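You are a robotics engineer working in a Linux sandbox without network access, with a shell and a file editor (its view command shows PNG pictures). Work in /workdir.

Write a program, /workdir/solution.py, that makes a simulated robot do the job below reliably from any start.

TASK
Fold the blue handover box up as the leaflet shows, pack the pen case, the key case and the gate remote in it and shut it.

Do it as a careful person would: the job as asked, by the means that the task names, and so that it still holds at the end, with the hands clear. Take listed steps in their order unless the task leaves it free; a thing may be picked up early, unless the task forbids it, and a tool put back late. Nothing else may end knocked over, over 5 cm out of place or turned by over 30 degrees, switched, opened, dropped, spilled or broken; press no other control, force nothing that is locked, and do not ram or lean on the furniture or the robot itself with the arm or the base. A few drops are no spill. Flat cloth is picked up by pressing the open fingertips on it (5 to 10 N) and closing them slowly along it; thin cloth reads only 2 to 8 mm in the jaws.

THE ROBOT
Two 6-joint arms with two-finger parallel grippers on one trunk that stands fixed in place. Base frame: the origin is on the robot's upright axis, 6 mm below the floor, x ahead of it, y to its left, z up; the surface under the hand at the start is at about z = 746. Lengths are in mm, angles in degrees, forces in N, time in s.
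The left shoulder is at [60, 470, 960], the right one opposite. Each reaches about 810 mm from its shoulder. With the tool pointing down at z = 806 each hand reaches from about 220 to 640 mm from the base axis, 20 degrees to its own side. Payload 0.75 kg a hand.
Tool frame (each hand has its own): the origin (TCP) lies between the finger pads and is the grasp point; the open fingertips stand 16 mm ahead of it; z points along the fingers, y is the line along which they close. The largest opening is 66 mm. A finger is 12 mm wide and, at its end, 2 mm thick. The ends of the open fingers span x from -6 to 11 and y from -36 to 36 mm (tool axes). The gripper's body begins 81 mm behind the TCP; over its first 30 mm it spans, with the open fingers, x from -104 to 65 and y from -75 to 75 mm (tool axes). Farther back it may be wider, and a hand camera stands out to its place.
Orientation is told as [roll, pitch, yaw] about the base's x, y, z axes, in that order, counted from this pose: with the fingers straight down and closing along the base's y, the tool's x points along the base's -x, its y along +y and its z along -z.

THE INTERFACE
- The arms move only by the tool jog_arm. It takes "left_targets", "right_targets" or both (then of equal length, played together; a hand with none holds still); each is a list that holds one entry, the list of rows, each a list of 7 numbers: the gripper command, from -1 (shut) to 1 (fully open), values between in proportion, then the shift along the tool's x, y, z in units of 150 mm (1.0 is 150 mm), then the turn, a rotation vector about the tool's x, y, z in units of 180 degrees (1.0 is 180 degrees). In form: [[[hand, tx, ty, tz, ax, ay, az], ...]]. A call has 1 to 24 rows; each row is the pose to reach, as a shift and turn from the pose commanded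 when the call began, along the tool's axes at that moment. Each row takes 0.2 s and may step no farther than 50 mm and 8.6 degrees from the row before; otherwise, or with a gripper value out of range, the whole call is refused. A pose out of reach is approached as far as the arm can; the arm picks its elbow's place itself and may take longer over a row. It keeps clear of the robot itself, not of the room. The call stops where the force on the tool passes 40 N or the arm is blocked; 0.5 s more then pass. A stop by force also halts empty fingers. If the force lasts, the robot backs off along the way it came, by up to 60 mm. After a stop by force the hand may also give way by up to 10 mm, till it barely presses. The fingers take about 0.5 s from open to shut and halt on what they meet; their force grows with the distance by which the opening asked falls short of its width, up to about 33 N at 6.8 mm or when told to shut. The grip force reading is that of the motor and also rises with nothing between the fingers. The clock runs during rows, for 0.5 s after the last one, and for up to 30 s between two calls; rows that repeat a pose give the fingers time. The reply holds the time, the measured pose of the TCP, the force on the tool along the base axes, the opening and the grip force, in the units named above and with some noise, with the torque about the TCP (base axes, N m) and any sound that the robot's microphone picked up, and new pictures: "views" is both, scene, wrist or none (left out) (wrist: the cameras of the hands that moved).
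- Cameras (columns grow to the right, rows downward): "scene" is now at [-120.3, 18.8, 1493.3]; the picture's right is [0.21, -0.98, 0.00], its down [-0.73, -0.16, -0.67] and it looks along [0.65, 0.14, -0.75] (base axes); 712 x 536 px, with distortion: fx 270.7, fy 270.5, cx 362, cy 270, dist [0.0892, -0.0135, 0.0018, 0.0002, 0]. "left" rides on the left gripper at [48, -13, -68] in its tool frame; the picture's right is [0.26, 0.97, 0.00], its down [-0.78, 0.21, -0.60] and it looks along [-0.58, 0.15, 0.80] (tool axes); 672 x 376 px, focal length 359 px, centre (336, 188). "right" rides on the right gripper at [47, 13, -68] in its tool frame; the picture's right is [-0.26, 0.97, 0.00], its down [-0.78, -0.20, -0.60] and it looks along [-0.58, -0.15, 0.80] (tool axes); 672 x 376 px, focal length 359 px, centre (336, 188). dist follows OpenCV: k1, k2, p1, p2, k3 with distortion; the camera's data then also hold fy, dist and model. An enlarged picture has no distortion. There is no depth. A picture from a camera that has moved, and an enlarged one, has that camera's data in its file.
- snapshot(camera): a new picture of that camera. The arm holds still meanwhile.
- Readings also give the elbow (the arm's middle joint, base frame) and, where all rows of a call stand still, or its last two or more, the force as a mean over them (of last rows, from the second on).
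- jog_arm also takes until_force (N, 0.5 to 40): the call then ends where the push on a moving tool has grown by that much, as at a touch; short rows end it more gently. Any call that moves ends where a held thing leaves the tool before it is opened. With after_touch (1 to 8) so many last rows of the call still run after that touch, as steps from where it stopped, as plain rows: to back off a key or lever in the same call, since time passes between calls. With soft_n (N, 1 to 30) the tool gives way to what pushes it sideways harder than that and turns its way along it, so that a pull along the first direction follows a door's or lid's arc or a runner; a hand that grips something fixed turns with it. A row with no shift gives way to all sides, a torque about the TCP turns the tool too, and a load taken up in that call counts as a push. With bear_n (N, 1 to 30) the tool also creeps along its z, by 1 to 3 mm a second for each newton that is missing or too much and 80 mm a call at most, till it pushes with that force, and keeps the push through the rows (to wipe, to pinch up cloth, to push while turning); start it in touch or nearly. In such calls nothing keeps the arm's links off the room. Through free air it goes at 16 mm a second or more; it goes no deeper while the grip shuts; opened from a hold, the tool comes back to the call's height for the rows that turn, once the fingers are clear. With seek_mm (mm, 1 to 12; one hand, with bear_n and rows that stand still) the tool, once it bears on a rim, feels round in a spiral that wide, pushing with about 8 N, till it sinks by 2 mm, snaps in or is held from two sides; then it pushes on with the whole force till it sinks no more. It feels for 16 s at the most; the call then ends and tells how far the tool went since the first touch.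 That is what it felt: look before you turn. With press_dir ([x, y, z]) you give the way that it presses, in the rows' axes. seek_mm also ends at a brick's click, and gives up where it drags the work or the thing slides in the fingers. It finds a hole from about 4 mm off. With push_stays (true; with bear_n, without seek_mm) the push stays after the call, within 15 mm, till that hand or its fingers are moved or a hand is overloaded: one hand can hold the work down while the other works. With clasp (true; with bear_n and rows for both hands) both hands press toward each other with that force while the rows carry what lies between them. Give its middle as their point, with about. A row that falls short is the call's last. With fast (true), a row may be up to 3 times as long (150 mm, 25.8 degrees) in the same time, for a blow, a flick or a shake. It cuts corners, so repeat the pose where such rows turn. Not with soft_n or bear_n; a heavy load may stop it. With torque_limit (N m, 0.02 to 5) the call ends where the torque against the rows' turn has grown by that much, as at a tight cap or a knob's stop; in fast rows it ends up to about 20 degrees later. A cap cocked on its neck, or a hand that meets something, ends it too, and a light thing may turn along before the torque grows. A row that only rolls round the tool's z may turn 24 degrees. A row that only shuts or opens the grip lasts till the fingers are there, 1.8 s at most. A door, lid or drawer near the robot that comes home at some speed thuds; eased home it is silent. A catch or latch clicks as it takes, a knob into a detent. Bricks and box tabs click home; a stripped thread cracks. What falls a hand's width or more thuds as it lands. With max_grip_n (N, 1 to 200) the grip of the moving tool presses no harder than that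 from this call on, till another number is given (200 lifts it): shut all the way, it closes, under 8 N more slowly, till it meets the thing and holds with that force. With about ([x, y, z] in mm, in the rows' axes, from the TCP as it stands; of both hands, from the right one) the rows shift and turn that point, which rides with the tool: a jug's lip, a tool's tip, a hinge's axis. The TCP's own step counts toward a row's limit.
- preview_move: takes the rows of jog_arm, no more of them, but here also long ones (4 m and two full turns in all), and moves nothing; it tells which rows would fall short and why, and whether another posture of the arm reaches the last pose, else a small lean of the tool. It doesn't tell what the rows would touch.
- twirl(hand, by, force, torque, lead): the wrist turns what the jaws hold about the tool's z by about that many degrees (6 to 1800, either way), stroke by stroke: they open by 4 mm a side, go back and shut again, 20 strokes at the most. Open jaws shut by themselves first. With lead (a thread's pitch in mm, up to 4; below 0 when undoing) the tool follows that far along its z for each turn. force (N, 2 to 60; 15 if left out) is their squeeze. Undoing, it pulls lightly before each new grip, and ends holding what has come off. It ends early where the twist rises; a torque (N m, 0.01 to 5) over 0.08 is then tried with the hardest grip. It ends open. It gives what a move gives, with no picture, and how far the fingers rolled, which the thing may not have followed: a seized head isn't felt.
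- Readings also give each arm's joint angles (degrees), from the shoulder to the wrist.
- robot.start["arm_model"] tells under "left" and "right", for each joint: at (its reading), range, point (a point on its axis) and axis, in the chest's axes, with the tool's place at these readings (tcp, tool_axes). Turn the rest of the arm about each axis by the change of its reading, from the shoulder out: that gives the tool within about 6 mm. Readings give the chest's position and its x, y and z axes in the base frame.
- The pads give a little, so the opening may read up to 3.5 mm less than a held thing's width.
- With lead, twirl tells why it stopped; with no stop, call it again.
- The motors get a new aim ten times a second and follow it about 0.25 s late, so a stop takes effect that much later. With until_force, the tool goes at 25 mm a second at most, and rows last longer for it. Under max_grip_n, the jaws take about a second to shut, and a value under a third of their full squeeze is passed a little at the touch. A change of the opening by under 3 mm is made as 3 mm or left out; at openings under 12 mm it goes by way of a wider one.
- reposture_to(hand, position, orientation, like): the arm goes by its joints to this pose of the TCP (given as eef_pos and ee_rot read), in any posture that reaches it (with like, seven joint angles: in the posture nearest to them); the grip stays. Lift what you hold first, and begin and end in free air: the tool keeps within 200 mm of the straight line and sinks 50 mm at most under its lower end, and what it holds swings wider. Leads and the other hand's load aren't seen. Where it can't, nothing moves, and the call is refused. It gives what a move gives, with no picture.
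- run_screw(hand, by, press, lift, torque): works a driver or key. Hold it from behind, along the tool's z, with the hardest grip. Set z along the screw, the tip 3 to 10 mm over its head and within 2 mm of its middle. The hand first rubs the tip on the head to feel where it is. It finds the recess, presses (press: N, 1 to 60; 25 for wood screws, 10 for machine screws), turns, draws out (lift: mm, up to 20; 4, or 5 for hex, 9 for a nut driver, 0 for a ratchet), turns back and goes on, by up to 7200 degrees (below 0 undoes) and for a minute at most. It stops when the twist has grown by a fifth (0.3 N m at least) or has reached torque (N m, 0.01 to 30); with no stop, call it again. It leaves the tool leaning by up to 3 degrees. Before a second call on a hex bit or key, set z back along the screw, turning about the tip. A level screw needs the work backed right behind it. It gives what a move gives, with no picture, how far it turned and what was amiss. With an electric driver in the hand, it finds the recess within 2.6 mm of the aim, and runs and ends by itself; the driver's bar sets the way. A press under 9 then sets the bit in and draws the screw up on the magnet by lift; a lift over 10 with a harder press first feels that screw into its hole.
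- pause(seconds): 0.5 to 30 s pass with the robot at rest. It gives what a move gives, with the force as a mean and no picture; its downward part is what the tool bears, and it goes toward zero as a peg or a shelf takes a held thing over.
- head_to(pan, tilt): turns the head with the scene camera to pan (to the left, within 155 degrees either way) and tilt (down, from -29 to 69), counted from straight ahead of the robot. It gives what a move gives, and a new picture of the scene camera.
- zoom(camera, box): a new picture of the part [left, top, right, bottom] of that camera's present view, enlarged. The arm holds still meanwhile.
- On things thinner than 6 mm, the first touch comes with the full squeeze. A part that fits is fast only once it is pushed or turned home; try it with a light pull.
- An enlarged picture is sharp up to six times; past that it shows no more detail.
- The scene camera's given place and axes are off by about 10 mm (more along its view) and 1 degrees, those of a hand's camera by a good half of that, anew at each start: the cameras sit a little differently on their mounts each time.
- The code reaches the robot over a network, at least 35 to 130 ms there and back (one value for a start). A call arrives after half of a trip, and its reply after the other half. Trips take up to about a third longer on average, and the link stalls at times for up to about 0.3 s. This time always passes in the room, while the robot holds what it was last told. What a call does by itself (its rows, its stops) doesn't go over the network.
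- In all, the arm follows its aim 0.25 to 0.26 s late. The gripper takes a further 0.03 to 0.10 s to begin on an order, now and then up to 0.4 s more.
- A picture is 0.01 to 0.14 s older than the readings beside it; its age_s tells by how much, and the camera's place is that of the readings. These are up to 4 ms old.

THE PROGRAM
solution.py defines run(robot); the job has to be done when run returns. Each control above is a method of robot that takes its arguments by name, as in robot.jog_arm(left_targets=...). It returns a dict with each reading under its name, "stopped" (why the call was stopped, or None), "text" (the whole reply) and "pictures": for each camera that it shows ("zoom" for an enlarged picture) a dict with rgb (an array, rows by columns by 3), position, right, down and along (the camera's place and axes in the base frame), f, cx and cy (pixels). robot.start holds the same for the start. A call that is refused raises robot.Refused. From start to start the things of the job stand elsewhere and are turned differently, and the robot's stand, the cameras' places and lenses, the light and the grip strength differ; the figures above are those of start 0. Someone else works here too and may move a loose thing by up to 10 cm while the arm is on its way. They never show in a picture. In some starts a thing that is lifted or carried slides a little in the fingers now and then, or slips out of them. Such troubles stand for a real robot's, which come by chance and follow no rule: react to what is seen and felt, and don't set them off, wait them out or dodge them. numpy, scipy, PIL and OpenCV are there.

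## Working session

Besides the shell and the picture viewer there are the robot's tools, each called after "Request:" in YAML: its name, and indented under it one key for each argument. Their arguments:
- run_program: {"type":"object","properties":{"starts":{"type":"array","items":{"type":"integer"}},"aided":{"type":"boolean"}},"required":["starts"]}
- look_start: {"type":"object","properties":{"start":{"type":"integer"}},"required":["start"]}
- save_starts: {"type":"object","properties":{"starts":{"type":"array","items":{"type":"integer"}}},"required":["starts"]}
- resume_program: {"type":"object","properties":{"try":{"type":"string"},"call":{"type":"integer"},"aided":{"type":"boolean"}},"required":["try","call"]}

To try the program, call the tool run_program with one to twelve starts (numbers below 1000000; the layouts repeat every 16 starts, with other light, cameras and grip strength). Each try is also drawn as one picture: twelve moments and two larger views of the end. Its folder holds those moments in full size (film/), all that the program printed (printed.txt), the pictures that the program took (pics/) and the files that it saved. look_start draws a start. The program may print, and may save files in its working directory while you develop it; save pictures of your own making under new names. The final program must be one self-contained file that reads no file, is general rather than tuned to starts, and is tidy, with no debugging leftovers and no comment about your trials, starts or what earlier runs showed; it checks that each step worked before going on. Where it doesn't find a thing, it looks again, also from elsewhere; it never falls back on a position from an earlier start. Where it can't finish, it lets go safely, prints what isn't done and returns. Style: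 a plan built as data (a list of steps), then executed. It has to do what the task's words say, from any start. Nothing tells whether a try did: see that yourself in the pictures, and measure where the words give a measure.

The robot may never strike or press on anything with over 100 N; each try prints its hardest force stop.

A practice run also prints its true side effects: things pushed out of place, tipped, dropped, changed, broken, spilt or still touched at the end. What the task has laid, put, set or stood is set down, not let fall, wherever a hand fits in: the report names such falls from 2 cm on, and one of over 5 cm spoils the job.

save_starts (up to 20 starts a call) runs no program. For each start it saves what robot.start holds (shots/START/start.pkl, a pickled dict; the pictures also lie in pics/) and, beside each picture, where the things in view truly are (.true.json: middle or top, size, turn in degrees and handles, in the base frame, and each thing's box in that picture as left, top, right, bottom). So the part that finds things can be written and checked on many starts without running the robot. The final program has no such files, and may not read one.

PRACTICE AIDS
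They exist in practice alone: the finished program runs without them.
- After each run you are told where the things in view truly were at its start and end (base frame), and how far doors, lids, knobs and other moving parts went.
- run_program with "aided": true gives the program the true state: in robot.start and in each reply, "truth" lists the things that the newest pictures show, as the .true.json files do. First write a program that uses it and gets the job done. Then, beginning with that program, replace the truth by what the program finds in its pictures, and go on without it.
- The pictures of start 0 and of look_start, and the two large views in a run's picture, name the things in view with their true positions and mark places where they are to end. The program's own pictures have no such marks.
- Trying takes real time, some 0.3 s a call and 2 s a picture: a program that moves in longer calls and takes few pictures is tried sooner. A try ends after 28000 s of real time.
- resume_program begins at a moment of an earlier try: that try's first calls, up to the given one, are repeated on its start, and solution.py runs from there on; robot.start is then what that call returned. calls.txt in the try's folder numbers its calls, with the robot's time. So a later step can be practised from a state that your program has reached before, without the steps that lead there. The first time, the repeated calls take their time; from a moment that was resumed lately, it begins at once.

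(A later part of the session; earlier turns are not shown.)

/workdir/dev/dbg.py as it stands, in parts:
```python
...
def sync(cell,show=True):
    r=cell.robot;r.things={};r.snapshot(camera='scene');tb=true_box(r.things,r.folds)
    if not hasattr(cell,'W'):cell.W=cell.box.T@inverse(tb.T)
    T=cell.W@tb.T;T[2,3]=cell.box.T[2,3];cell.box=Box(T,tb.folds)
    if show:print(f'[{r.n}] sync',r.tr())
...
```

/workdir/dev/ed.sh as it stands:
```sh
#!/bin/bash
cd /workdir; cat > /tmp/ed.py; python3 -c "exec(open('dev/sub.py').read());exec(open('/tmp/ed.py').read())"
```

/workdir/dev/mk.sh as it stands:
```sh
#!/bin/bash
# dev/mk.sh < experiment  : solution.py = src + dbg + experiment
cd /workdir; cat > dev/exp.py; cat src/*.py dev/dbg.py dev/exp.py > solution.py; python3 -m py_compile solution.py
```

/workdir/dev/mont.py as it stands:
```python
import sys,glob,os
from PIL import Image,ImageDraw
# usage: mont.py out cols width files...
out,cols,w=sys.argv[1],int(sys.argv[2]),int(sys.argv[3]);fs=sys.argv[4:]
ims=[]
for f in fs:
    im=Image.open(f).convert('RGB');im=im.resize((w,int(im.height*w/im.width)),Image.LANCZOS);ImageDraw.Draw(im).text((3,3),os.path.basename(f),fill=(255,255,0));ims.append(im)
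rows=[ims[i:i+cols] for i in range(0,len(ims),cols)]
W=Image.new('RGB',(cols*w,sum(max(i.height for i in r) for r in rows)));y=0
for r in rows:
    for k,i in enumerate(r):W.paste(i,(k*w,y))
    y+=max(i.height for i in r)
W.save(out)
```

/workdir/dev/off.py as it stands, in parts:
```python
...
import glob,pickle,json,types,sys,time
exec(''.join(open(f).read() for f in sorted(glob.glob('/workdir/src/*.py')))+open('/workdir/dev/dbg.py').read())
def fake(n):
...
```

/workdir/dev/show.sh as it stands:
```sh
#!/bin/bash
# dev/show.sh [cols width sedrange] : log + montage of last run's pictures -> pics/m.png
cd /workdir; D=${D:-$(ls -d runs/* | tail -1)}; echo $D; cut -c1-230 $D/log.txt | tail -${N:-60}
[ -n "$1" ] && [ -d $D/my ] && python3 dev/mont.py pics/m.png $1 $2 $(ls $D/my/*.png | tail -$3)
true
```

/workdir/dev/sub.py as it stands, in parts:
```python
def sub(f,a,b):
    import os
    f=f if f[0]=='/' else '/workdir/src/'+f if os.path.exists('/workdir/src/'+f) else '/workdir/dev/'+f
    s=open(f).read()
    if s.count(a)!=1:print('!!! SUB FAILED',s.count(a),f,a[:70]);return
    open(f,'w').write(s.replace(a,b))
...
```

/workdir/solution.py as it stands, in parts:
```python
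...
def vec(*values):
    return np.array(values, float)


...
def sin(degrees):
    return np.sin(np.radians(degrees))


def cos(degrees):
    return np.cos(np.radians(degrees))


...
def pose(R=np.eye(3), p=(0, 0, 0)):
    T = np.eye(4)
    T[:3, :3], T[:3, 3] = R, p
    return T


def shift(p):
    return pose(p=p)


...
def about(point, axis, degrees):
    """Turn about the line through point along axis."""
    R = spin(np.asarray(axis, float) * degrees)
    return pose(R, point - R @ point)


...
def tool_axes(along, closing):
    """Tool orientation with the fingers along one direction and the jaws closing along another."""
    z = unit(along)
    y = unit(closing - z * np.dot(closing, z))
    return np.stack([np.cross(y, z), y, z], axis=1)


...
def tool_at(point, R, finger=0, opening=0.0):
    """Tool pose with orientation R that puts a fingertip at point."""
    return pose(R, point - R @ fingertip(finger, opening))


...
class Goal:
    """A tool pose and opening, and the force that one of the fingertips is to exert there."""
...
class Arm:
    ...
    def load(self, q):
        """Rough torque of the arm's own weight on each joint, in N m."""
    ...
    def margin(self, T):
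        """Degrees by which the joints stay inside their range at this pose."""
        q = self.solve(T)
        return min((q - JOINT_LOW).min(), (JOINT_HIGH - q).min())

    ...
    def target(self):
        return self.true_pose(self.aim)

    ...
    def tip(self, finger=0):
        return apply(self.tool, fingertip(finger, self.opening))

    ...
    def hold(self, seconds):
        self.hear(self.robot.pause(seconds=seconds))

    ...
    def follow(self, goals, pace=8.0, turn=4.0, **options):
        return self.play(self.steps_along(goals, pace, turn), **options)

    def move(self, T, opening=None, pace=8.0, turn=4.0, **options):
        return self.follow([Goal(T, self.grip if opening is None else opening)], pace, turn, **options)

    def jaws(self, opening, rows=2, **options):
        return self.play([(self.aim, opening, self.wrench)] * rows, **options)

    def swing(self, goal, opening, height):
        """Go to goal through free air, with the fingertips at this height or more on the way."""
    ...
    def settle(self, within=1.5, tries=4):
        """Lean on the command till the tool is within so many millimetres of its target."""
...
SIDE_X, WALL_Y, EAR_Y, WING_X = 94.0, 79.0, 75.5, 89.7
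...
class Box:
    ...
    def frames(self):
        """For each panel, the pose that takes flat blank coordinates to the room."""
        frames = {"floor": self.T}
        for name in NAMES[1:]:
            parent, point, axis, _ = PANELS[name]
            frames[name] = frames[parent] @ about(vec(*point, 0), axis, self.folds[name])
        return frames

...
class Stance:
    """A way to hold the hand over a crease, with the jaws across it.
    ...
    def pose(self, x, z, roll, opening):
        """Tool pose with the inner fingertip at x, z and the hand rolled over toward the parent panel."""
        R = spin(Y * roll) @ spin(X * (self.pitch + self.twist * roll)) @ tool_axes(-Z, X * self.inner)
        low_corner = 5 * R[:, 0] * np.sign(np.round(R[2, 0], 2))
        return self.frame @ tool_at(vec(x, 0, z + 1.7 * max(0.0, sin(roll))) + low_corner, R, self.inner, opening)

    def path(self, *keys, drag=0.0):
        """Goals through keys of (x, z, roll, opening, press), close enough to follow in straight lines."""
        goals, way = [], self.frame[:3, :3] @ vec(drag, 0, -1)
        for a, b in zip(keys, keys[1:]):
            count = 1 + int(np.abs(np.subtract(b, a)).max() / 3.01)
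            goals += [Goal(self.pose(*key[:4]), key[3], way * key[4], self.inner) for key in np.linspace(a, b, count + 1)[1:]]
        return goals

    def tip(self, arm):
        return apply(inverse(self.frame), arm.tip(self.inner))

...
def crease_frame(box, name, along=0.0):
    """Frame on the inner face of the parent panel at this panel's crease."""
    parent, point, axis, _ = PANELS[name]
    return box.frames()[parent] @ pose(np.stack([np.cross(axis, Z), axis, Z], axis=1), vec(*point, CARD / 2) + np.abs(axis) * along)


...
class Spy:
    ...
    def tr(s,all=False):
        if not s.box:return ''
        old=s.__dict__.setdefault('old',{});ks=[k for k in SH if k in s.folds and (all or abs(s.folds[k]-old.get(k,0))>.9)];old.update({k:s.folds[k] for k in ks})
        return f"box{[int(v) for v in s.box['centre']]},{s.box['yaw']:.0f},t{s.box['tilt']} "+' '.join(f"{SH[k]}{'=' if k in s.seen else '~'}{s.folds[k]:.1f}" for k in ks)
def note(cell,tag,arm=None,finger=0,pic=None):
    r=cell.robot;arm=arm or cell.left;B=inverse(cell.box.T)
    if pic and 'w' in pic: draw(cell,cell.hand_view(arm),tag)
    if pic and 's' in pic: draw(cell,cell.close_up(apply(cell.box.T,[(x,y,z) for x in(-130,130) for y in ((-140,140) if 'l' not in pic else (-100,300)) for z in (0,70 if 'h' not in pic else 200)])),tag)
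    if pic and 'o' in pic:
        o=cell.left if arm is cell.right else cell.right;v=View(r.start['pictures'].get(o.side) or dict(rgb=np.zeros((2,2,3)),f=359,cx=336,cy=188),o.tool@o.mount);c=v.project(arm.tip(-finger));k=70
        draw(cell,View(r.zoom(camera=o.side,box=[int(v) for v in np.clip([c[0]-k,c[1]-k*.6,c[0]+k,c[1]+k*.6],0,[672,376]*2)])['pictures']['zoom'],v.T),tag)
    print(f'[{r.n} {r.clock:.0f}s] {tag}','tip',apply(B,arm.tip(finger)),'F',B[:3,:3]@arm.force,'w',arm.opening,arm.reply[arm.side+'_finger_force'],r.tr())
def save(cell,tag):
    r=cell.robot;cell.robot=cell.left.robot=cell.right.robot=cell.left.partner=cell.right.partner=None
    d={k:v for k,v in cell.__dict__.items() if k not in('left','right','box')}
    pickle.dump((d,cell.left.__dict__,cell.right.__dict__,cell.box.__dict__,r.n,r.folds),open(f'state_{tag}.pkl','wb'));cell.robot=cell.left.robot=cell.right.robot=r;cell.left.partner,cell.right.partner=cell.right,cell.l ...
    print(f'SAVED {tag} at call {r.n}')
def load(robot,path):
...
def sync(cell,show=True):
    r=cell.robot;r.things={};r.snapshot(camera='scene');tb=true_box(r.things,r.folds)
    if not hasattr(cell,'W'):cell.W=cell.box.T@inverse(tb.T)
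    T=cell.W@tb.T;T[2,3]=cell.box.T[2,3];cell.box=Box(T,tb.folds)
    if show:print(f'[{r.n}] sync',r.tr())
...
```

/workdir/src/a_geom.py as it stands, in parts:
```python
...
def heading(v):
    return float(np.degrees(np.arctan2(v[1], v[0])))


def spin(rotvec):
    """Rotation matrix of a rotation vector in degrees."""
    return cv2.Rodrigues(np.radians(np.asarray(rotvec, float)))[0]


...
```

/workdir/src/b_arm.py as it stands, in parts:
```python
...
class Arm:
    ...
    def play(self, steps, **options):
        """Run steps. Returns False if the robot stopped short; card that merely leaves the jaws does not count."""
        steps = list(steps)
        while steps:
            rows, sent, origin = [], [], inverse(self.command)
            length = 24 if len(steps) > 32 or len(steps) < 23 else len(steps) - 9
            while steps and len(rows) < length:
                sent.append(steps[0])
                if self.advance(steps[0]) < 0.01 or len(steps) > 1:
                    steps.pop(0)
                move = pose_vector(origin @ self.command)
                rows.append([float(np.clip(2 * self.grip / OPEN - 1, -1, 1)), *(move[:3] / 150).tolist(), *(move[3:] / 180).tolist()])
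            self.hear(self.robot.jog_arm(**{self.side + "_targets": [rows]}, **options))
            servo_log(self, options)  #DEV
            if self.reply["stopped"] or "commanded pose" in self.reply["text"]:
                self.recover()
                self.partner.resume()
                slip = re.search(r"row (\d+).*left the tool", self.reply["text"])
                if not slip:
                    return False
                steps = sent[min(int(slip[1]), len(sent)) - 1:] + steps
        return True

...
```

Request:
resume_program:
  try: "078_start0"
  call: 711
  aided: true

```text
start 0: the program ran to its end; ended at 1949 s after 38 calls; force stops 1, the hardest at 41 N; side effects: none; picture: runs/079_start0/film.png
truly, at the start (base frame, mm): blue handover box middle [463.0, 194.0, 748.0], turned -6.0 degrees; pen case middle [538.0, -149.0, 761.0], turned -81.0 degrees; blue handover box inside top [464.0, 196.0, 749.0], turned -6.0 degrees; key case middle [408.0, -139.0, 761.0], turned -78.0 degrees; gate remote middle [477.0, -176.0, 760.0], turned -90.0 degrees; blue handover box left front ear middle [333.0, 103.0, 748.0], turned to -0.0 degrees (shut 90.0, open 0.0); blue handover box left side middle [344.0, 207.0, 748.0], turned to 0.0 degrees (shut 90.0, open 0.0); handover goods tray middle [475.0, -156.0, 751.0], turned -83.0 degrees; blue handover box front wall middle [452.0, 90.0, 748.0], turned to -0.0 degrees (shut 90.0, open 0.0); blue handover box wall top middle [449.0, 61.0, 748.0], turned to -0.0 degrees (shut 90.0, open 0.0); blue handover box left back ear middle [356.0, 311.0, 748.0], turned to 0.0 degrees (shut 90.0, open 0.0); blue handover box inner wall middle [446.0, 33.0, 748.0], turned to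 -0.0 degrees (shut 90.0, open 0.0); blue handover box back wall middle [475.0, 298.0, 748.0], turned to -0.0 degrees (shut 90.0, open 0.0); blue handover box right front ear middle [571.0, 77.0, 748.0], turned to -0.0 degrees (shut 90.0, open 0.0); blue handover box right side middle [582.0, 181.0, 748.0], turned to 0.0 degrees (shut 90.0, open 0.0); blue handover box left lid wing middle [377.0, 412.0, 748.0], turned to 0.0 degrees (shut 90.0, open 0.0)
truly, at the end (base frame, mm): blue handover box middle [405.0, 134.0, 748.0], turned -3.0 degrees; pen case middle [539.0, -151.0, 761.0], turned -81.0 degrees; blue handover box inside top [406.0, 135.0, 750.0], turned -3.0 degrees; key case middle [409.0, -141.0, 761.0], turned -78.0 degrees; gate remote middle [478.0, -178.0, 760.0], turned -90.0 degrees; blue handover box wall top middle [401.0, 58.0, 799.0], turned to 89.3 degrees (shut 90.0, open 0.0); blue handover box front wall middle [401.0, 55.0, 774.0], turned to 89.4 degrees (shut 90.0, open 0.0); blue handover box lid flap middle [401.0, 66.0, 771.0], turned to 84.8 degrees (shut 90.0, open 0.0); blue handover box left front ear middle [336.0, 62.0, 774.0], turned to 89.6 degrees (shut 90.0, open 0.0); blue handover box lid middle [406.0, 141.0, 796.0], turned to 94.9 degrees (shut 90.0, open 0.0); blue handover box back wall middle [410.0, 214.0, 774.0], turned to 87.7 degrees (shut 90.0, open 0.0); blue handover box right back ear middle [475.0, 206.0, 774.0], turned to 89.5 degrees (shut 90.0, open 0.0); blue handover box left back ear middle [344.0, 213.0, 774.0], turned to 89.5 degrees (shut 90.0, open 0.0); blue handover box right lid wing middle [495.0, 133.0, 776.0], turned to 89.6 degrees (shut 90.0, open 0.0); blue handover box right side middle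 [499.0, 128.0, 774.0], turned to 89.7 degrees (shut 90.0, open 0.0); blue handover box left lid wing middle [317.0, 144.0, 776.0], turned to 91.3 degrees (shut 90.0, open 0.0)
truly, parts that move: blue handover box left front ear turns from 90 (shut) to 0 (open) degrees: -0 at the start, -0 to 89.6 on the way, 89.6 at the end; blue handover box left side turns from 90 (shut) to 0 (open) degrees: 0 at the start, 0 to 89.3 on the way, 89.2 at the end; blue handover box front wall turns from 90 (shut) to 0 (open) degrees: -0 at the start, -0 to 90.5 on the way, 89.4 at the end; blue handover box wall top turns from 90 (shut) to 0 (open) degrees: -0 at the start, -0 to 90.7 on the way, 89.3 at the end; blue handover box left back ear turns from 90 (shut) to 0 (open) degrees: 0 at the start, 0 to 91.4 on the way, 89.5 at the end; blue handover box inner wall turns from 90 (shut) to 0 (open) degrees: -0 at the start, -0 to 90.1 on the way, 89.9 at the end; blue handover box back wall turns from 90 (shut) to 0 (open) degrees: -0 at the start, -0 to 90.6 on the way, 87.7 at the end; blue handover box right front ear turns from 90 (shut) to 0 (open) degrees: -0 at the start, -0 to -0 on the way, -0 at the end
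```

```bash
cd /workdir && dev/show.sh 5 320 10
```

```text
runs/079_start0
[712] sync box[414, 106, 748],-4,t0 
[713 1870s] gone tip [ 5.9 25.9 95.1] F [-0.3  0.3  0.6] w 65.7 0.1 box[414, 105, 748],-4,t0 
[719 1877s] V tip [-1.7 33.2 72.7] F [ 3.2 -1.  -0.2] w 66.0 0.3 box[414, 105, 748],-4,t0 lid=66.1
[18.4 18.2 18.4 -6.7 -2.8 -2.9 -2.8 -3.7 -6.6 -4.  -4.2 -3.2 14.5 14.6 14.5 -7.7 18.3 18.2 18.2 -4.8 -0.8 -0.7 -0.9 -1.4 -1.  -0.6 -1.3 -0.1 14.7 14.8 14.8 -9.1]
[723 1884s] ready tip [   0.1 -114.6   86.6] F [0.8 0.1 2.4] w 0.0 25.2 box[414, 105, 748],-4,t0 
SAVED z1 at call 723
[725 1886s] push-10 tip [ -2.8 -85.7  89. ] F [-4.8 -4.6  1.5] w 0.0 25.9 box[414, 105, 748],-4,t0 flap=63.3
[727 1888s] push5 tip [ -7.9 -66.   89.1] F [-3.9 -6.   3.5] w 0.0 25.5 box[414, 105, 748],-4,t0 B=89.0 lid=67.6 flap=93.6
[729 1890s] push18 tip [ -9.3 -50.   88.4] F [-3.3 -7.1  1.9] w 0.0 25.7 box[416, 116, 748],-4,t0 B=85.6 lid=75.4 flap=97.1
SAVED z2 at call 729
[732 1893s] down70 tip [-13.1 -51.9  77.4] F [ 0.5 -2.2  3.5] w 0.0 25.8 box[415, 119, 748],-4,t0 lid=79.9 flap=92.6
[735 1896s] down74 tip [-12.5 -52.8  69.5] F [ 1.6 -2.2  2.7] w 0.0 25.6 box[415, 119, 748],-4,t0 B=86.7 lid=83.7
[738 1899s] down78 tip [-12.9 -53.3  62.1] F [ 0.4 -2.   2.6] w 0.0 25.7 box[415, 120, 748],-4,t0 lid=85.9 flap=91.5
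[739 1902s] free tip [-1.9 32.9 60.9] F [-3.3  3.9  1.7] w 65.7 0.2 box[414, 118, 748],-4,t0 

[742 1914s] held tip [-1.5 31.5 50.2] F [-2.3  0.6 22.3] w 66.0 1.2 box[414, 118, 748],-4,t0 B=87.7 lid=94.9 flap=84.8
SAVED z3 at call 742
[746 1926s] off tip [ -4.9  60.4 148.7] F [ 0.3 -0.5 -3.4] w 65.7 0.0 box[405, 134, 748],-3,t0 
[748] sync box[405, 134, 748],-3,t0 
box[405, 134, 748],-3,t0 L~89.2 R=89.7 LF=89.6 RF~89.5 LB=89.5 RB=89.5 F=89.4 T=89.3 I~89.9 B=87.7 lid=94.9 flap=84.8 LW=91.3 RW=89.6
```

```bash
cd /workdir
cp dev/exp.py dev/exp_tuck.py; awk '/^@experiment/{p=1} p' runs/078_start0/solution.py > dev/exp_close.py
dev/mk.sh <<'E'
def pick(arm,frame,K,pitches,inners=(1,-1)):
  S=[Stance(frame,p,i) for p in pitches for i in inners]
  M=[min(arm.margin(g.T) for g in s.path(*K)[::3]) for s in S];print(np.array(M))
  return S[int(np.argmax(np.minimum(M,8)))]
def outer(xo,zo,r,w):return (xo+w*cos(r),zo-w*sin(r),r,w,0)
@experiment
def run(robot):
  cell=load(robot,'069_start0/state_t.pkl');a,b=cell.left,cell.right;robot.tr();low=b.target
  def arc(F,r=222):return outer(-r*cos(F),max(6,r*sin(F)),-45,66)
  def on(F,r,roll,w,p=0):return (-r*cos(F)+w/2*sin(F),r*sin(F)+w/2*cos(F),roll,w,p)
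  K=[outer(-256,6,-45,66),arc(0,225),arc(5),*[arc(F) for F in range(20,101,10)]]
  sa=pick(a,crease_frame(cell.box,'back',0),K,(0,10,-10,20,-20))
  a.swing(sa.pose(*K[0][:4]),66,cell.table+100);a.settle(2)
  b.move(shift(Z*20)@about(b.tip(),cell.box.T[:3,0],2)@low,pace=5,turn=1)
  a.follow(sa.path(*K[:3]))
  b.follow([Goal(low,0,-Z*8)],pace=4,turn=1)
  a.follow(sa.path(*K[2:])[::2]);a.hold(8);note(cell,'up',a,-sa.inner)
  a.follow(sa.path(*K[:4:-1])[::2]);a.move(a.target@shift(-Z*50));sync(cell);print(robot.tr(1));save(cell,'u')
  for s in(-1,1):
    name=('wing',s);Lf=cell.box.frames()['lid']
    def grip(th,i,back=0,lam=20):
      d=vec(s*cos(th),0,sin(th));m=vec(-s*sin(th),0,cos(th))
      return Lf@tool_at(vec(s*WING_X,240,0)+30*d,tool_axes(-Y*cos(lam)-d*sin(lam),m*i))@shift(-Z*back)
    M=[min(a.margin(grip(t,i)) for t in range(0,136,15)) for i in(1,-1)];print(M);i=(1,-1)[int(np.argmax(M))]
    a.swing(grip(0,i,60),36,cell.table+230);a.move(grip(0,i),36);a.settle(2);a.jaws(0,4,max_grip_n=200);note(cell,'grip',a,0,'shl')
    for t0 in(0,45,90):
      a.follow([Goal(grip(t,i),0) for t in range(t0+5,t0+46,5)],turn=5.5);note(cell,f'w{t0+45}',a)
    a.hold(8);note(cell,'held',a,0,'shl')
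    a.follow([Goal(grip(t,i),0) for t in range(130,74,-5)],turn=5.5);a.jaws(26,3);a.move(grip(75,i,95),26);sync(cell);save(cell,f'v{s}')
    Lf=cell.box.frames()['lid']
    def sq(x,w,i,back=0,lam=15):
      return Lf@tool_at(vec(s*(WING_X-x),240,w/2-1.5),tool_axes(-Y*cos(lam)-s*X*sin(lam),Z*i))@shift(-Z*back)
    M=[min(a.margin(sq(x,36,i)) for x in(-35,35)) for i in(1,-1)];print(M);i=(1,-1)[int(np.argmax(M))]
    a.swing(sq(-38,32,i,60),38,cell.table+230);a.move(sq(-38,32,i),38);a.settle(2)
    for x in(-10,10,36):a.move(sq(x,34,i),38,pace=4);note(cell,f'sq{x}',a)
    a.follow([Goal(sq(36,w,i),w) for w in(34,30,26,22,22)]);a.hold(8);note(cell,'squeezed',a,0,'shl')
    a.follow([Goal(sq(36,w,i),w+4) for w in(30,40,54,54)]);a.move(sq(20,54,i,95),58);sync(cell);save(cell,f'w{s}')
E
```

```text
(no output)
```

Request:
resume_program:
  try: "069_start0"
  call: 467
  aided: true

```text
start 0: the program ran to its end; ended at 1358 s after 77 calls; force stops 4, the hardest at 64 N; side effects: keybox front is still touched; keybox inner is still touched; picture: runs/080_start0/film.png
truly, at the start (base frame, mm): blue handover box middle [463.0, 194.0, 748.0], turned -6.0 degrees; pen case middle [538.0, -149.0, 761.0], turned -81.0 degrees; blue handover box inside top [464.0, 196.0, 749.0], turned -6.0 degrees; key case middle [408.0, -139.0, 761.0], turned -78.0 degrees; gate remote middle [477.0, -176.0, 760.0], turned -90.0 degrees; blue handover box left front ear middle [333.0, 103.0, 748.0], turned to -0.0 degrees (shut 90.0, open 0.0); blue handover box left side middle [344.0, 207.0, 748.0], turned to 0.0 degrees (shut 90.0, open 0.0); handover goods tray middle [475.0, -156.0, 751.0], turned -83.0 degrees; blue handover box front wall middle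 [452.0, 90.0, 748.0], turned to -0.0 degrees (shut 90.0, open 0.0); blue handover box wall top middle [449.0, 61.0, 748.0], turned to -0.0 degrees (shut 90.0, open 0.0); blue handover box left back ear middle [356.0, 311.0, 748.0], turned to 0.0 degrees (shut 90.0, open 0.0); blue handover box inner wall middle [446.0, 33.0, 748.0], turned to -0.0 degrees (shut 90.0, open 0.0); blue handover box back wall middle [475.0, 298.0, 748.0], turned to -0.0 degrees (shut 90.0, open 0.0); blue handover box right front ear middle [571.0, 77.0, 748.0], turned to -0.0 degrees (shut 90.0, open 0.0); blue handover box right side middle [582.0, 181.0, 748.0], turned to 0.0 degrees (shut 90.0, open 0.0); blue handover box left lid wing middle [377.0, 412.0, 748.0], turned to 0.0 degrees (shut 90.0, open 0.0)
truly, at the end (base frame, mm): blue handover box middle [414.0, 103.0, 748.0], turned -4.0 degrees; pen case middle [539.0, -151.0, 761.0], turned -81.0 degrees; blue handover box inside top [414.0, 104.0, 749.0], turned -4.0 degrees; key case middle [409.0, -141.0, 761.0], turned -78.0 degrees; gate remote middle [478.0, -178.0, 760.0], turned -90.0 degrees; blue handover box front wall middle [409.0, 23.0, 774.0], turned to 89.8 degrees (shut 90.0, open 0.0); blue handover box inner wall middle [410.0, 30.0, 774.0], turned to 88.4 degrees (shut 90.0, open 0.0); blue handover box wall top middle [409.0, 27.0, 799.0], turned to 92.2 degrees (shut 90.0, open 0.0); blue handover box left front ear middle [345.0, 31.0, 774.0], turned to 89.6 degrees (shut 90.0, open 0.0); blue handover box right front ear middle [474.0, 23.0, 774.0], turned to 89.6 degrees (shut 90.0, open 0.0); blue handover box left side middle [320.0, 108.0, 774.0], turned to 89.5 degrees (shut 90.0, open 0.0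); blue handover box right side middle [508.0, 97.0, 774.0], turned to 89.5 degrees (shut 90.0, open 0.0); blue handover box right lid wing middle [535.0, 280.0, 820.0], turned to -0.4 degrees (shut 90.0, open 0.0); blue handover box left back ear middle [353.0, 184.0, 774.0], turned to 86.0 degrees (shut 90.0, open 0.0); blue handover box right back ear middle [485.0, 176.0, 774.0], turned to 86.4 degrees (shut 90.0, open 0.0); blue handover box lid middle [426.0, 285.0, 819.0], turned to -0.9 degrees (shut 90.0, open 0.0)
truly, parts that move: blue handover box left front ear turns from 90 (shut) to 0 (open) degrees: -0 at the start, -0.4 to 138 on the way, 89.6 at the end; blue handover box left side turns from 90 (shut) to 0 (open) degrees: 0 at the start, 0 to 134.2 on the way, 89.5 at the end; blue handover box front wall turns from 90 (shut) to 0 (open) degrees: -0 at the start, -0 to 90.8 on the way, 89.8 at the end; blue handover box wall top turns from 90 (shut) to 0 (open) degrees: -0 at the start, -0.1 to 94.4 on the way, 92.2 at the end; blue handover box left back ear turns from 90 (shut) to 0 (open) degrees: 0 at the start, -0.2 to 144.8 on the way, 86 at the end; blue handover box inner wall turns from 90 (shut) to 0 (open) degrees: -0 at the start, -0.1 to 109.3 on the way, 88.4 at the end; blue handover box back wall turns from 90 (shut) to 0 (open) degrees: -0 at the start, -0.5 to 90.4 on the way, 34.9 at the end; blue handover box right front ear turns from 90 (shut) to 0 (open) degrees: -0 at the start, -2.4 to 136.9 on the way, 89.6 at the end
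```

```bash
cd /workdir && dev/show.sh 3 500 6
```

```text
runs/080_start0
[-10.3  32.4  -9.8  35.2 -10.1  28.6  -9.5  21.  -10.6  23.4]
[475 1206s] up tip [ -0.6  45.3 219.1] F [-3.5  2.4 -0.4] w 64.4 0.0 box[414, 102, 749],-4,t1 LB=89.9 B=90.4 lid=10.1 flap=2.2
[479] sync box[414, 102, 748],-4,t0 LB=86.0 lid=0.2
box[414, 102, 748],-4,t0 L=89.5 R=89.5 LF=89.6 RF=89.6 LB=86.0 RB=86.4 F=89.6 T=92.2 I=88.4 B~90.4 lid=0.2 flap=1.4 LW~0.3 RW~0.3
SAVED u at call 479
[np.float64(25.302575057075956), np.float64(-9.166663952515847)]
[484 1229s] grip tip [-118.6   78.4  161.1] F [-0.5 -0.5  1.6] w 0.0 23.5 box[414, 102, 748],-4,t0 B=42.2
[485 1232s] w45 tip [-112.1   57.3  159.9] F [-2.8  3.3 -0.8] w 0.0 23.7 box[414, 102, 748],-4,t0 
  TXT 486 left hand out of reach, approached as far as the arm can: row 5 (row 5: the arm would meet the other arm; short by 3.0 mm and 4.0 degrees)
[486 1234s] w90 tip [-102.1   50.8  160.6] F [-3.5  5.1 -0.3] w 0.0 23.7 box[414, 102, 748],-4,t0 
  TXT 487 left hand out of reach, approached as far as the arm can: row 1 (row 1: the arm would meet the other arm; short by 3.0 mm and 5.0 degrees)
[487 1234s] w135 tip [-102.1   50.7  160.7] F [-2.8  4.8 -1.1] w 0.0 23.7 box[414, 102, 748],-4,t0 
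[489 1243s] held tip [-102.1   50.7  160.7] F [-2.6  5.4 -0.9] w 0.0 23.5 box[414, 102, 748],-4,t0 
[493] sync box[414, 102, 748],-4,t0 
SAVED v-1 at call 493
[np.float64(16.849200404388938), np.float64(18.69012699876265)]
[501 1268s] sq-10 tip [ 57.3 131.4 111. ] F [-5.6  0.1  0.7] w 38.0 0.1 box[414, 102, 748],-4,t0 B=34.9 lid=-0.9
[502 1270s] sq10 tip [ 68.  112.5 114.2] F [-7.2  1.3  0.8] w 38.0 0.0 box[414, 102, 748],-4,t0 
[503 1272s] sq36 tip [ 81.   87.2 116.4] F [-8.4  2.4  1.6] w 38.0 0.1 box[414, 102, 748],-4,t0 
[506 1282s] squeezed tip [ 84.2  88.2 111.3] F [-2.1  0.2  1.7] w 22.1 0.0 box[414, 102, 748],-4,t0 
[509] sync box[414, 102, 748],-4,t0 
SAVED w-1 at call 509
[np.float64(7.817974352115229), np.float64(1.4265860151813001)]
  TXT 510 left hand out of reach, approached as far as the arm can: row 4 (row 4: the arm is stretched; short by 7.0 mm and 2.0 degrees)
[518 1302s] grip tip [-137.8  178.4  226.8] F [ 2.8 -1.1 -2.6] w 0.0 25.5 box[414, 102, 748],-4,t0 
[519 1304s] w45 tip [-113.   167.5  224.1] F [-5.   0.8  0.4] w 0.0 26.2 box[414, 102, 748],-4,t0 
  TXT 520 left hand out of reach, approached as far as the arm can: row 8 (row 8: joint 6 at its end (1 is at the shoulder); short by 2.0 mm and 6.0 degrees)
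[520 1306s] w90 tip [-105.   151.1  226.4] F [-5.9  1.2  0.9] w 0.0 26.0 box[414, 102, 748],-4,t0 
  TXT 521 left hand out of reach, approached as far as the arm can: row 1 (row 1: joint 6 at its end (1 is at the shoulder); short by 1.0 mm and 5.0 degrees)
[521 1307s] w135 tip [-104.8  150.4  226.6] F [-4.3  1.   0.3] w 0.0 26.0 box[414, 102, 748],-4,t0 
[523 1316s] held tip [-104.8  150.2  226.7] F [-4.9  0.6 -0.8] w 0.0 25.3 box[414, 102, 748],-4,t0 
[527] sync box[414, 102, 748],-4,t0 
SAVED v1 at call 527
[np.float64(10.23911718942901), np.float64(10.476854306696566)]
  TXT 528 left hand out of reach, approached as far as the arm can: row 3 (row 3: joint 5 at its end (1 is at the shoulder); short by 23.0 mm and 2.0 degrees)
[535 1337s] sq-10 tip [ 61.6  70.6 198.9] F [ 6.8 -0.6 -1. ] w 38.0 0.0 box[414, 102, 748],-4,t0 
[536 1339s] sq10 tip [ 59.7  74.1 185.3] F [ 3.4 -0.9  1. ] w 38.0 0.0 box[414, 102, 748],-4,t0 
[537 1341s] sq36 tip [ 55.   78.7 164.8] F [0.3 0.3 2.5] w 38.0 0.0 box[414, 102, 748],-4,t0 
[540 1351s] squeezed tip [ 62.1  68.4 153.8] F [-8.1  2.   1.7] w 22.1 0.1 box[414, 103, 748],-4,t0 
  TXT 542 left hand out of reach, approached as far as the arm can: row 11 (row 11: joint 2 at its end (1 is at the shoulder); short by 6.0 mm and 0.0 degrees)
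[543] sync box[414, 103, 748],-4,t0 
SAVED w1 at call 543
```

```bash
cd /workdir && dev/ed.sh <<'E'
sub('b_arm.py','''if self.reply["stopped"] or "commanded pose" in self.reply["text"]:''','''if self.reply["stopped"] or re.search("commanded pose|out of reach", self.reply["text"]):''')
E
python3 - <<'E'
s=open('/workdir/dev/dbg.py').read()
s=s.replace("r.things={};r.snapshot(camera='scene');tb=","r.things={};r.snapshot(camera='scene');fixB(r);tb=")
s+='''def fixB(r):
    t=r.things.get('blue handover box lid')
    if t and 'back' not in r.seen:
        c=spin(Z*-r.box['yaw'])@(np.array(t['centre'])-r.box['centre']);L=r.folds['lid']
        r.folds['back']=round(heading(vec(c[1]-79,c[2]))-heading(vec(51.5+74*cos(L),74*sin(L))),1)
'''
open('/workdir/dev/dbg.py','w').write(s)
e=open('/workdir/dev/exp.py').read()
i=e.index("  cell=load");j=e.index("  for s in(-1,1):")
e=e[:i]+"  cell=load(robot,'080_start0/state_u.pkl');a,b=cell.left,cell.right;sync(cell)\n"+e[j:]
open('/tmp/e.py','w').write(e)
E
dev/mk.sh < /tmp/e.py
```

```text
(no output)
```

Request:
resume_program:
  try: "080_start0"
  call: 479
  aided: true

```text
start 0: the program ran to its end; ended at 1286 s after 31 calls; force stops 0; side effects: keybox front is still touched; keybox inner is still touched; picture: runs/081_start0/film.png
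truly, at the start (base frame, mm): blue handover box middle [463.0, 194.0, 748.0], turned -6.0 degrees; pen case middle [538.0, -149.0, 761.0], turned -81.0 degrees; blue handover box inside top [464.0, 196.0, 749.0], turned -6.0 degrees; key case middle [408.0, -139.0, 761.0], turned -78.0 degrees; gate remote middle [477.0, -176.0, 760.0], turned -90.0 degrees; blue handover box left front ear middle [333.0, 103.0, 748.0], turned to -0.0 degrees (shut 90.0, open 0.0); blue handover box left side middle [344.0, 207.0, 748.0], turned to 0.0 degrees (shut 90.0, open 0.0); handover goods tray middle [475.0, -156.0, 751.0], turned -83.0 degrees; blue handover box front wall middle [452.0, 90.0, 748.0], turned to -0.0 degrees (shut 90.0, open 0.0); blue handover box wall top middle [449.0, 61.0, 748.0], turned to -0.0 degrees (shut 90.0, open 0.0); blue handover box left back ear middle [356.0, 311.0, 748.0], turned to 0.0 degrees (shut 90.0, open 0.0); blue handover box inner wall middle [446.0, 33.0, 748.0], turned to -0.0 degrees (shut 90.0, open 0.0); blue handover box back wall middle [475.0, 298.0, 748.0], turned to -0.0 degrees (shut 90.0, open 0.0); blue handover box right front ear middle [571.0, 77.0, 748.0], turned to -0.0 degrees (shut 90.0, open 0.0); blue handover box right side middle [582.0, 181.0, 748.0], turned to 0.0 degrees (shut 90.0, open 0.0); blue handover box left lid wing middle [377.0, 412.0, 748.0], turned to 0.0 degrees (shut 90.0, open 0.0)
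truly, at the end (base frame, mm): blue handover box middle [417.0, 103.0, 748.0], turned -5.0 degrees; blue handover box inside top [418.0, 105.0, 750.0], turned -5.0 degrees; blue handover box front wall middle [410.0, 24.0, 774.0], turned to 89.5 degrees (shut 90.0, open 0.0); blue handover box inner wall middle [411.0, 31.0, 774.0], turned to 88.4 degrees (shut 90.0, open 0.0); blue handover box wall top middle [411.0, 28.0, 799.0], turned to 92.2 degrees (shut 90.0, open 0.0); blue handover box left front ear middle [346.0, 33.0, 774.0], turned to 89.6 degrees (shut 90.0, open 0.0); blue handover box left side middle [324.0, 112.0, 774.0], turned to 89.4 degrees (shut 90.0, open 0.0); blue handover box right side middle [511.0, 95.0, 774.0], turned to 89.4 degrees (shut 90.0, open 0.0); blue handover box lid flap middle [439.0, 348.0, 892.0], turned to -1.3 degrees (shut 90.0, open 0.0); blue handover box left back ear middle [359.0, 187.0, 774.0], turned to 86.0 degrees (shut 90.0, open 0.0); blue handover box right back ear middle [490.0, 175.0, 774.0], turned to 86.4 degrees (shut 90.0, open 0.0); blue handover box back wall middle [426.0, 201.0, 765.0], turned to 41.4 degrees (shut 90.0, open 0.0); blue handover box left lid wing middle [343.0, 274.0, 848.0], turned to 90.6 degrees (shut 90.0, open 0.0); handover goods tray middle [475.0, -159.0, 751.0], turned -83.0 degrees; blue handover box lid middle [433.0, 276.0, 831.0], turned to -0.9 degrees (shut 90.0, open 0.0); blue handover box right lid wing middle [542.0, 269.0, 833.0], turned to 0.3 degrees (shut 90.0, open 0.0)
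truly, parts that move: blue handover box left front ear turns from 90 (shut) to 0 (open) degrees: -0 at the start, -0 to 89.6 on the way, 89.6 at the end; blue handover box left side turns from 90 (shut) to 0 (open) degrees: 0 at the start, 0 to 89.5 on the way, 89.4 at the end; blue handover box front wall turns from 90 (shut) to 0 (open) degrees: -0 at the start, -0 to 90.4 on the way, 89.5 at the end; blue handover box wall top turns from 90 (shut) to 0 (open) degrees: -0 at the start, -0 to 92.2 on the way, 92.2 at the end; blue handover box left back ear turns from 90 (shut) to 0 (open) degrees: 0 at the start, 0 to 89.9 on the way, 86 at the end; blue handover box inner wall turns from 90 (shut) to 0 (open) degrees: -0 at the start, -0 to 88.4 on the way, 88.4 at the end; blue handover box back wall turns from 90 (shut) to 0 (open) degrees: -0 at the start, -1.5 to 90.4 on the way, 41.4 at the end; blue handover box right front ear turns from 90 (shut) to 0 (open) degrees: -0 at the start, -0 to -0 on the way, -0 at the end
```

```bash
cd /workdir && dev/show.sh 3 500 6
```

```text
runs/081_start0
[480] sync box[414, 102, 748],-4,t0 L=89.5 R=89.5 LF~89.6 RF~89.6 LB=86.0 RB=86.4 F=89.6 T=92.2 I=88.4 B=42.2 flap=1.4
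[np.float64(2.526899779396132), np.float64(15.52905949944514)]
[485 1225s] grip tip [-118.5  197.1  108.2] F [-3.6 -0.4  0.9] w 1.7 32.7 box[414, 102, 748],-4,t0 
[486 1228s] w45 tip [-109.6  183.7  123.9] F [-3.8  1.2 -1.6] w 2.0 33.1 box[414, 103, 748],-4,t0 lid=-1.0 LW=43.7
[487 1230s] w90 tip [-88.9 177.3 130.7] F [-3.8 -0.4 -0.5] w 1.7 32.9 box[414, 103, 748],-4,t0 LW=88.8
[488 1233s] w135 tip [-68.  183.2 124.4] F [-5.7  1.2  1.2] w 1.7 33.0 box[414, 103, 748],-4,t0 lid=0.6 flap=-7.5 LW=133.1
[490 1241s] held tip [-67.8 183.6 124. ] F [-4.6  0.9 -0.4] w 1.7 33.4 box[414, 103, 748],-4,t0 
[494] sync box[415, 103, 748],-4,t0 lid~-1.4 flap=-1.4 LW=75.6
SAVED v-1 at call 494
[np.float64(17.157619464052175), np.float64(19.01797643162672)]
[498 1260s] sq-10 tip [-100.9  189.6  116.4] F [-4.3 -0.6  0.8] w 38.0 0.0 box[415, 103, 748],-4,t0 LW=87.3
[499 1262s] sq10 tip [-83.2 188.  116.6] F [-5.7 -0.7  0.6] w 38.0 0.0 box[415, 103, 748],-4,t0 LW=111.3
[500 1264s] sq36 tip [-57.1 188.  116.2] F [-5.8 -0.   1.1] w 38.3 1.5 box[419, 102, 748],-6,t0 B=41.2 LW=123.5
  TXT 501 stopped in row 5 (left hand): the held thing left the tool; the commanded pose is now the measured one
[504 1276s] squeezed tip [-53.7 192.3 114. ] F [-0.6 -0.7  1.6] w 21.4 2.5 box[418, 103, 749],-5,t1 B=42.4 LW=152.1
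[507] sync box[417, 103, 748],-5,t0 B=41.4 LW=90.6
SAVED w-1 at call 507
[np.float64(2.5090544060488753), np.float64(4.0082915717624275)]
Traceback (most recent call last):
  File "solution.py", line 1012, in run
    try: f(robot)
         ~^^^^^^^
  File "solution.py", line 1057, in run
    a.swing(grip(0,i,60),36,cell.table+230);a.move(grip(0,i),36);a.settle(2);a.jaws(0,4,max_grip_n=200);note(cell,'grip',a,0,'shl')
    ~~~~~~~^^^^^^^^^^^^^^^^^^^^^^^^^^^^^^^^
  File "solution.py", line 386, in swing
    raise Trouble(f"the {self.side} arm did not get to its next pose")
<run_path>.Trouble: the left arm did not get to its next pose
```

```bash
cd /workdir && cp dev/exp.py dev/exp_wings.py
```

```text
(no output)
```

View /workdir/pics/maps_s.png

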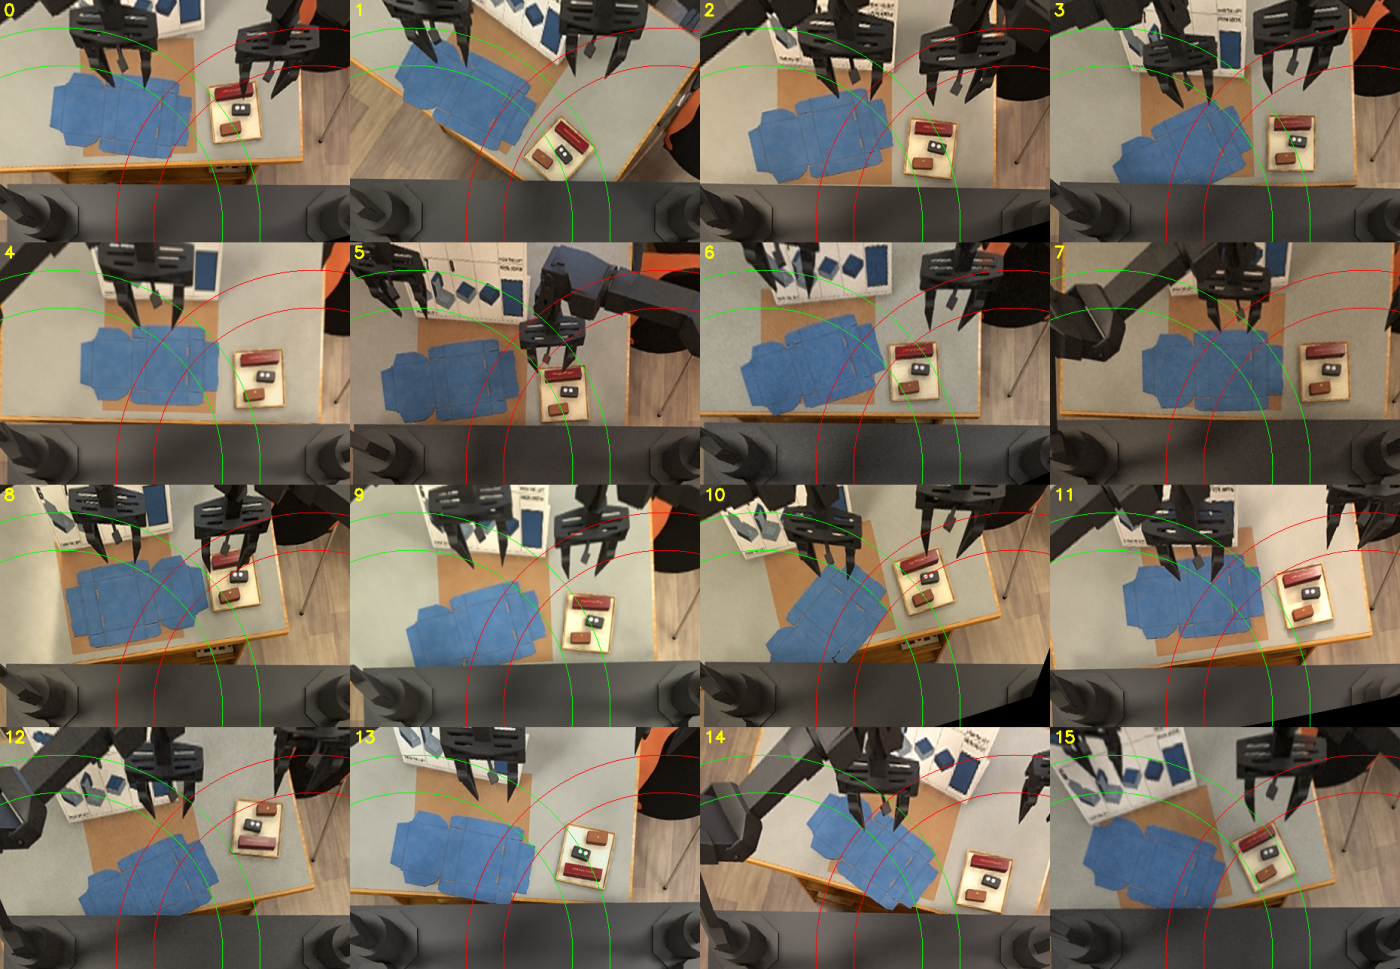

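```bash
cd /workdir
ls runs/*/my/*.pkl | wc -l; ls runs/*/my/*.pkl | awk -F/ '{print $2}' | uniq -c | tr '\n' ' '; cat dev/off.py dev/sub.py; python3 - <<'E'
import pickle,cv2,numpy as np,glob
fs=[sorted(glob.glob(f'/workdir/runs/{r}_start0/my/*.pkl'))[k] for r,k in(('050',-1),('081',1))]
ims=[pickle.load(open(f,'rb'))[0]['rgb'] for f in fs];print(fs,[i.shape for i in ims],[pickle.load(open(f,'rb'))[0]['f'] for f in fs])
out=[]
for im in ims:
    f=im.astype(float);r=(f[...,2]-f[...,0])/(f[...,2]+f[...,0]+20)
    g=np.clip((r+.3)/.8*255,0,255).astype(np.uint8);o=np.hstack([im[...,::-1],np.dstack([g]*3)]);out.append(np.pad(o,((0,0),(0,1424-o.shape[1]),(0,0))))
cv2.imwrite('/workdir/pics/m.png',np.vstack(out))
E
```

```text
207
     12 016_start0       2 017_start0       9 018_start0       5 019_start0      11 020_start0      12 021_start0       1 022_start0      12 023_start0      21 024_start0       1 025_start0       1 026_start0       1 027_start0       1 029_start0       3 037_start0       3 038_start0       3 040_start0       2 041_start0       5 042_start0       5 043_start0       3 044_start0       2 045_start0       6 046_start0       5 047_start0       3 048_start0       2 049_start0       5 050_start0       3 051_start0       3 052_start0       2 053_start0       1 054_start0       1 055_start0       1 058_start0       2 062_start0       2 066_start0       1 069_start0       4 070_start0       1 071_start0       7 072_start0       7 073_start0       8 076_start0       7 077_start0       2 078_start0      10 079_start0       6 080_start0       3 081_start0 # offline helpers: exec(open('/workdir/dev/off.py').read())
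import glob,pickle,json,types,sys,time
exec(''.join(open(f).read() for f in sorted(glob.glob('/workdir/src/*.py')))+open('/workdir/dev/dbg.py').read())
def fake(n):
    r=types.SimpleNamespace(start=pickle.load(open(f'/workdir/shots/{n}/start.pkl','rb')),n=0,folds={});return r
def truth(n):
    d={}
    for f in glob.glob(f'/workdir/shots/{n}/pics/*.true.json'):
        j=json.load(open(f))
        for t in (j if isinstance(j,list) else j['things']):d[t['name']]=t
    return d
def sub(f,a,b):
    import os
    f=f if f[0]=='/' else '/workdir/src/'+f if os.path.exists('/workdir/src/'+f) else '/workdir/dev/'+f
    s=open(f).read()
    if s.count(a)!=1:print('!!! SUB FAILED',s.count(a),f,a[:70]);return
    open(f,'w').write(s.replace(a,b))
def redef(f,name,code):
    """replace (or append) a top-level def/class, or with 'Class.method' a method"""
    import ast,os
    f='/workdir/src/'+f if os.path.exists('/workdir/src/'+f) else '/workdir/dev/'+f
    s=open(f).read();L=s.split('\n');body=ast.parse(s).body;code=code.strip('\n');end=len(L)-1;gap=['','']
    if '.' in name:
        c,name=name.split('.');c=[n for n in body if getattr(n,'name',0)==c][0];body=c.body;end=c.end_lineno;gap=['']
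    n=[n for n in body if getattr(n,'name',0)==name]
    if n:
        a=min([n[0].lineno]+[d.lineno for d in n[0].decorator_list])-1
        if code:L[a:n[0].end_lineno]=code.split('\n')
        else:del L[a-len(gap):n[0].end_lineno]
    else:L[end:end]=gap+code.split('\n')
    open(f,'w').write('\n'.join(L))
['/workdir/runs/050_start0/my/322_free.pkl', '/workdir/runs/081_start0/my/490_held.pkl'] [(539, 712, 3), (539, 712, 3)] [1411.3, 1049.5]
```

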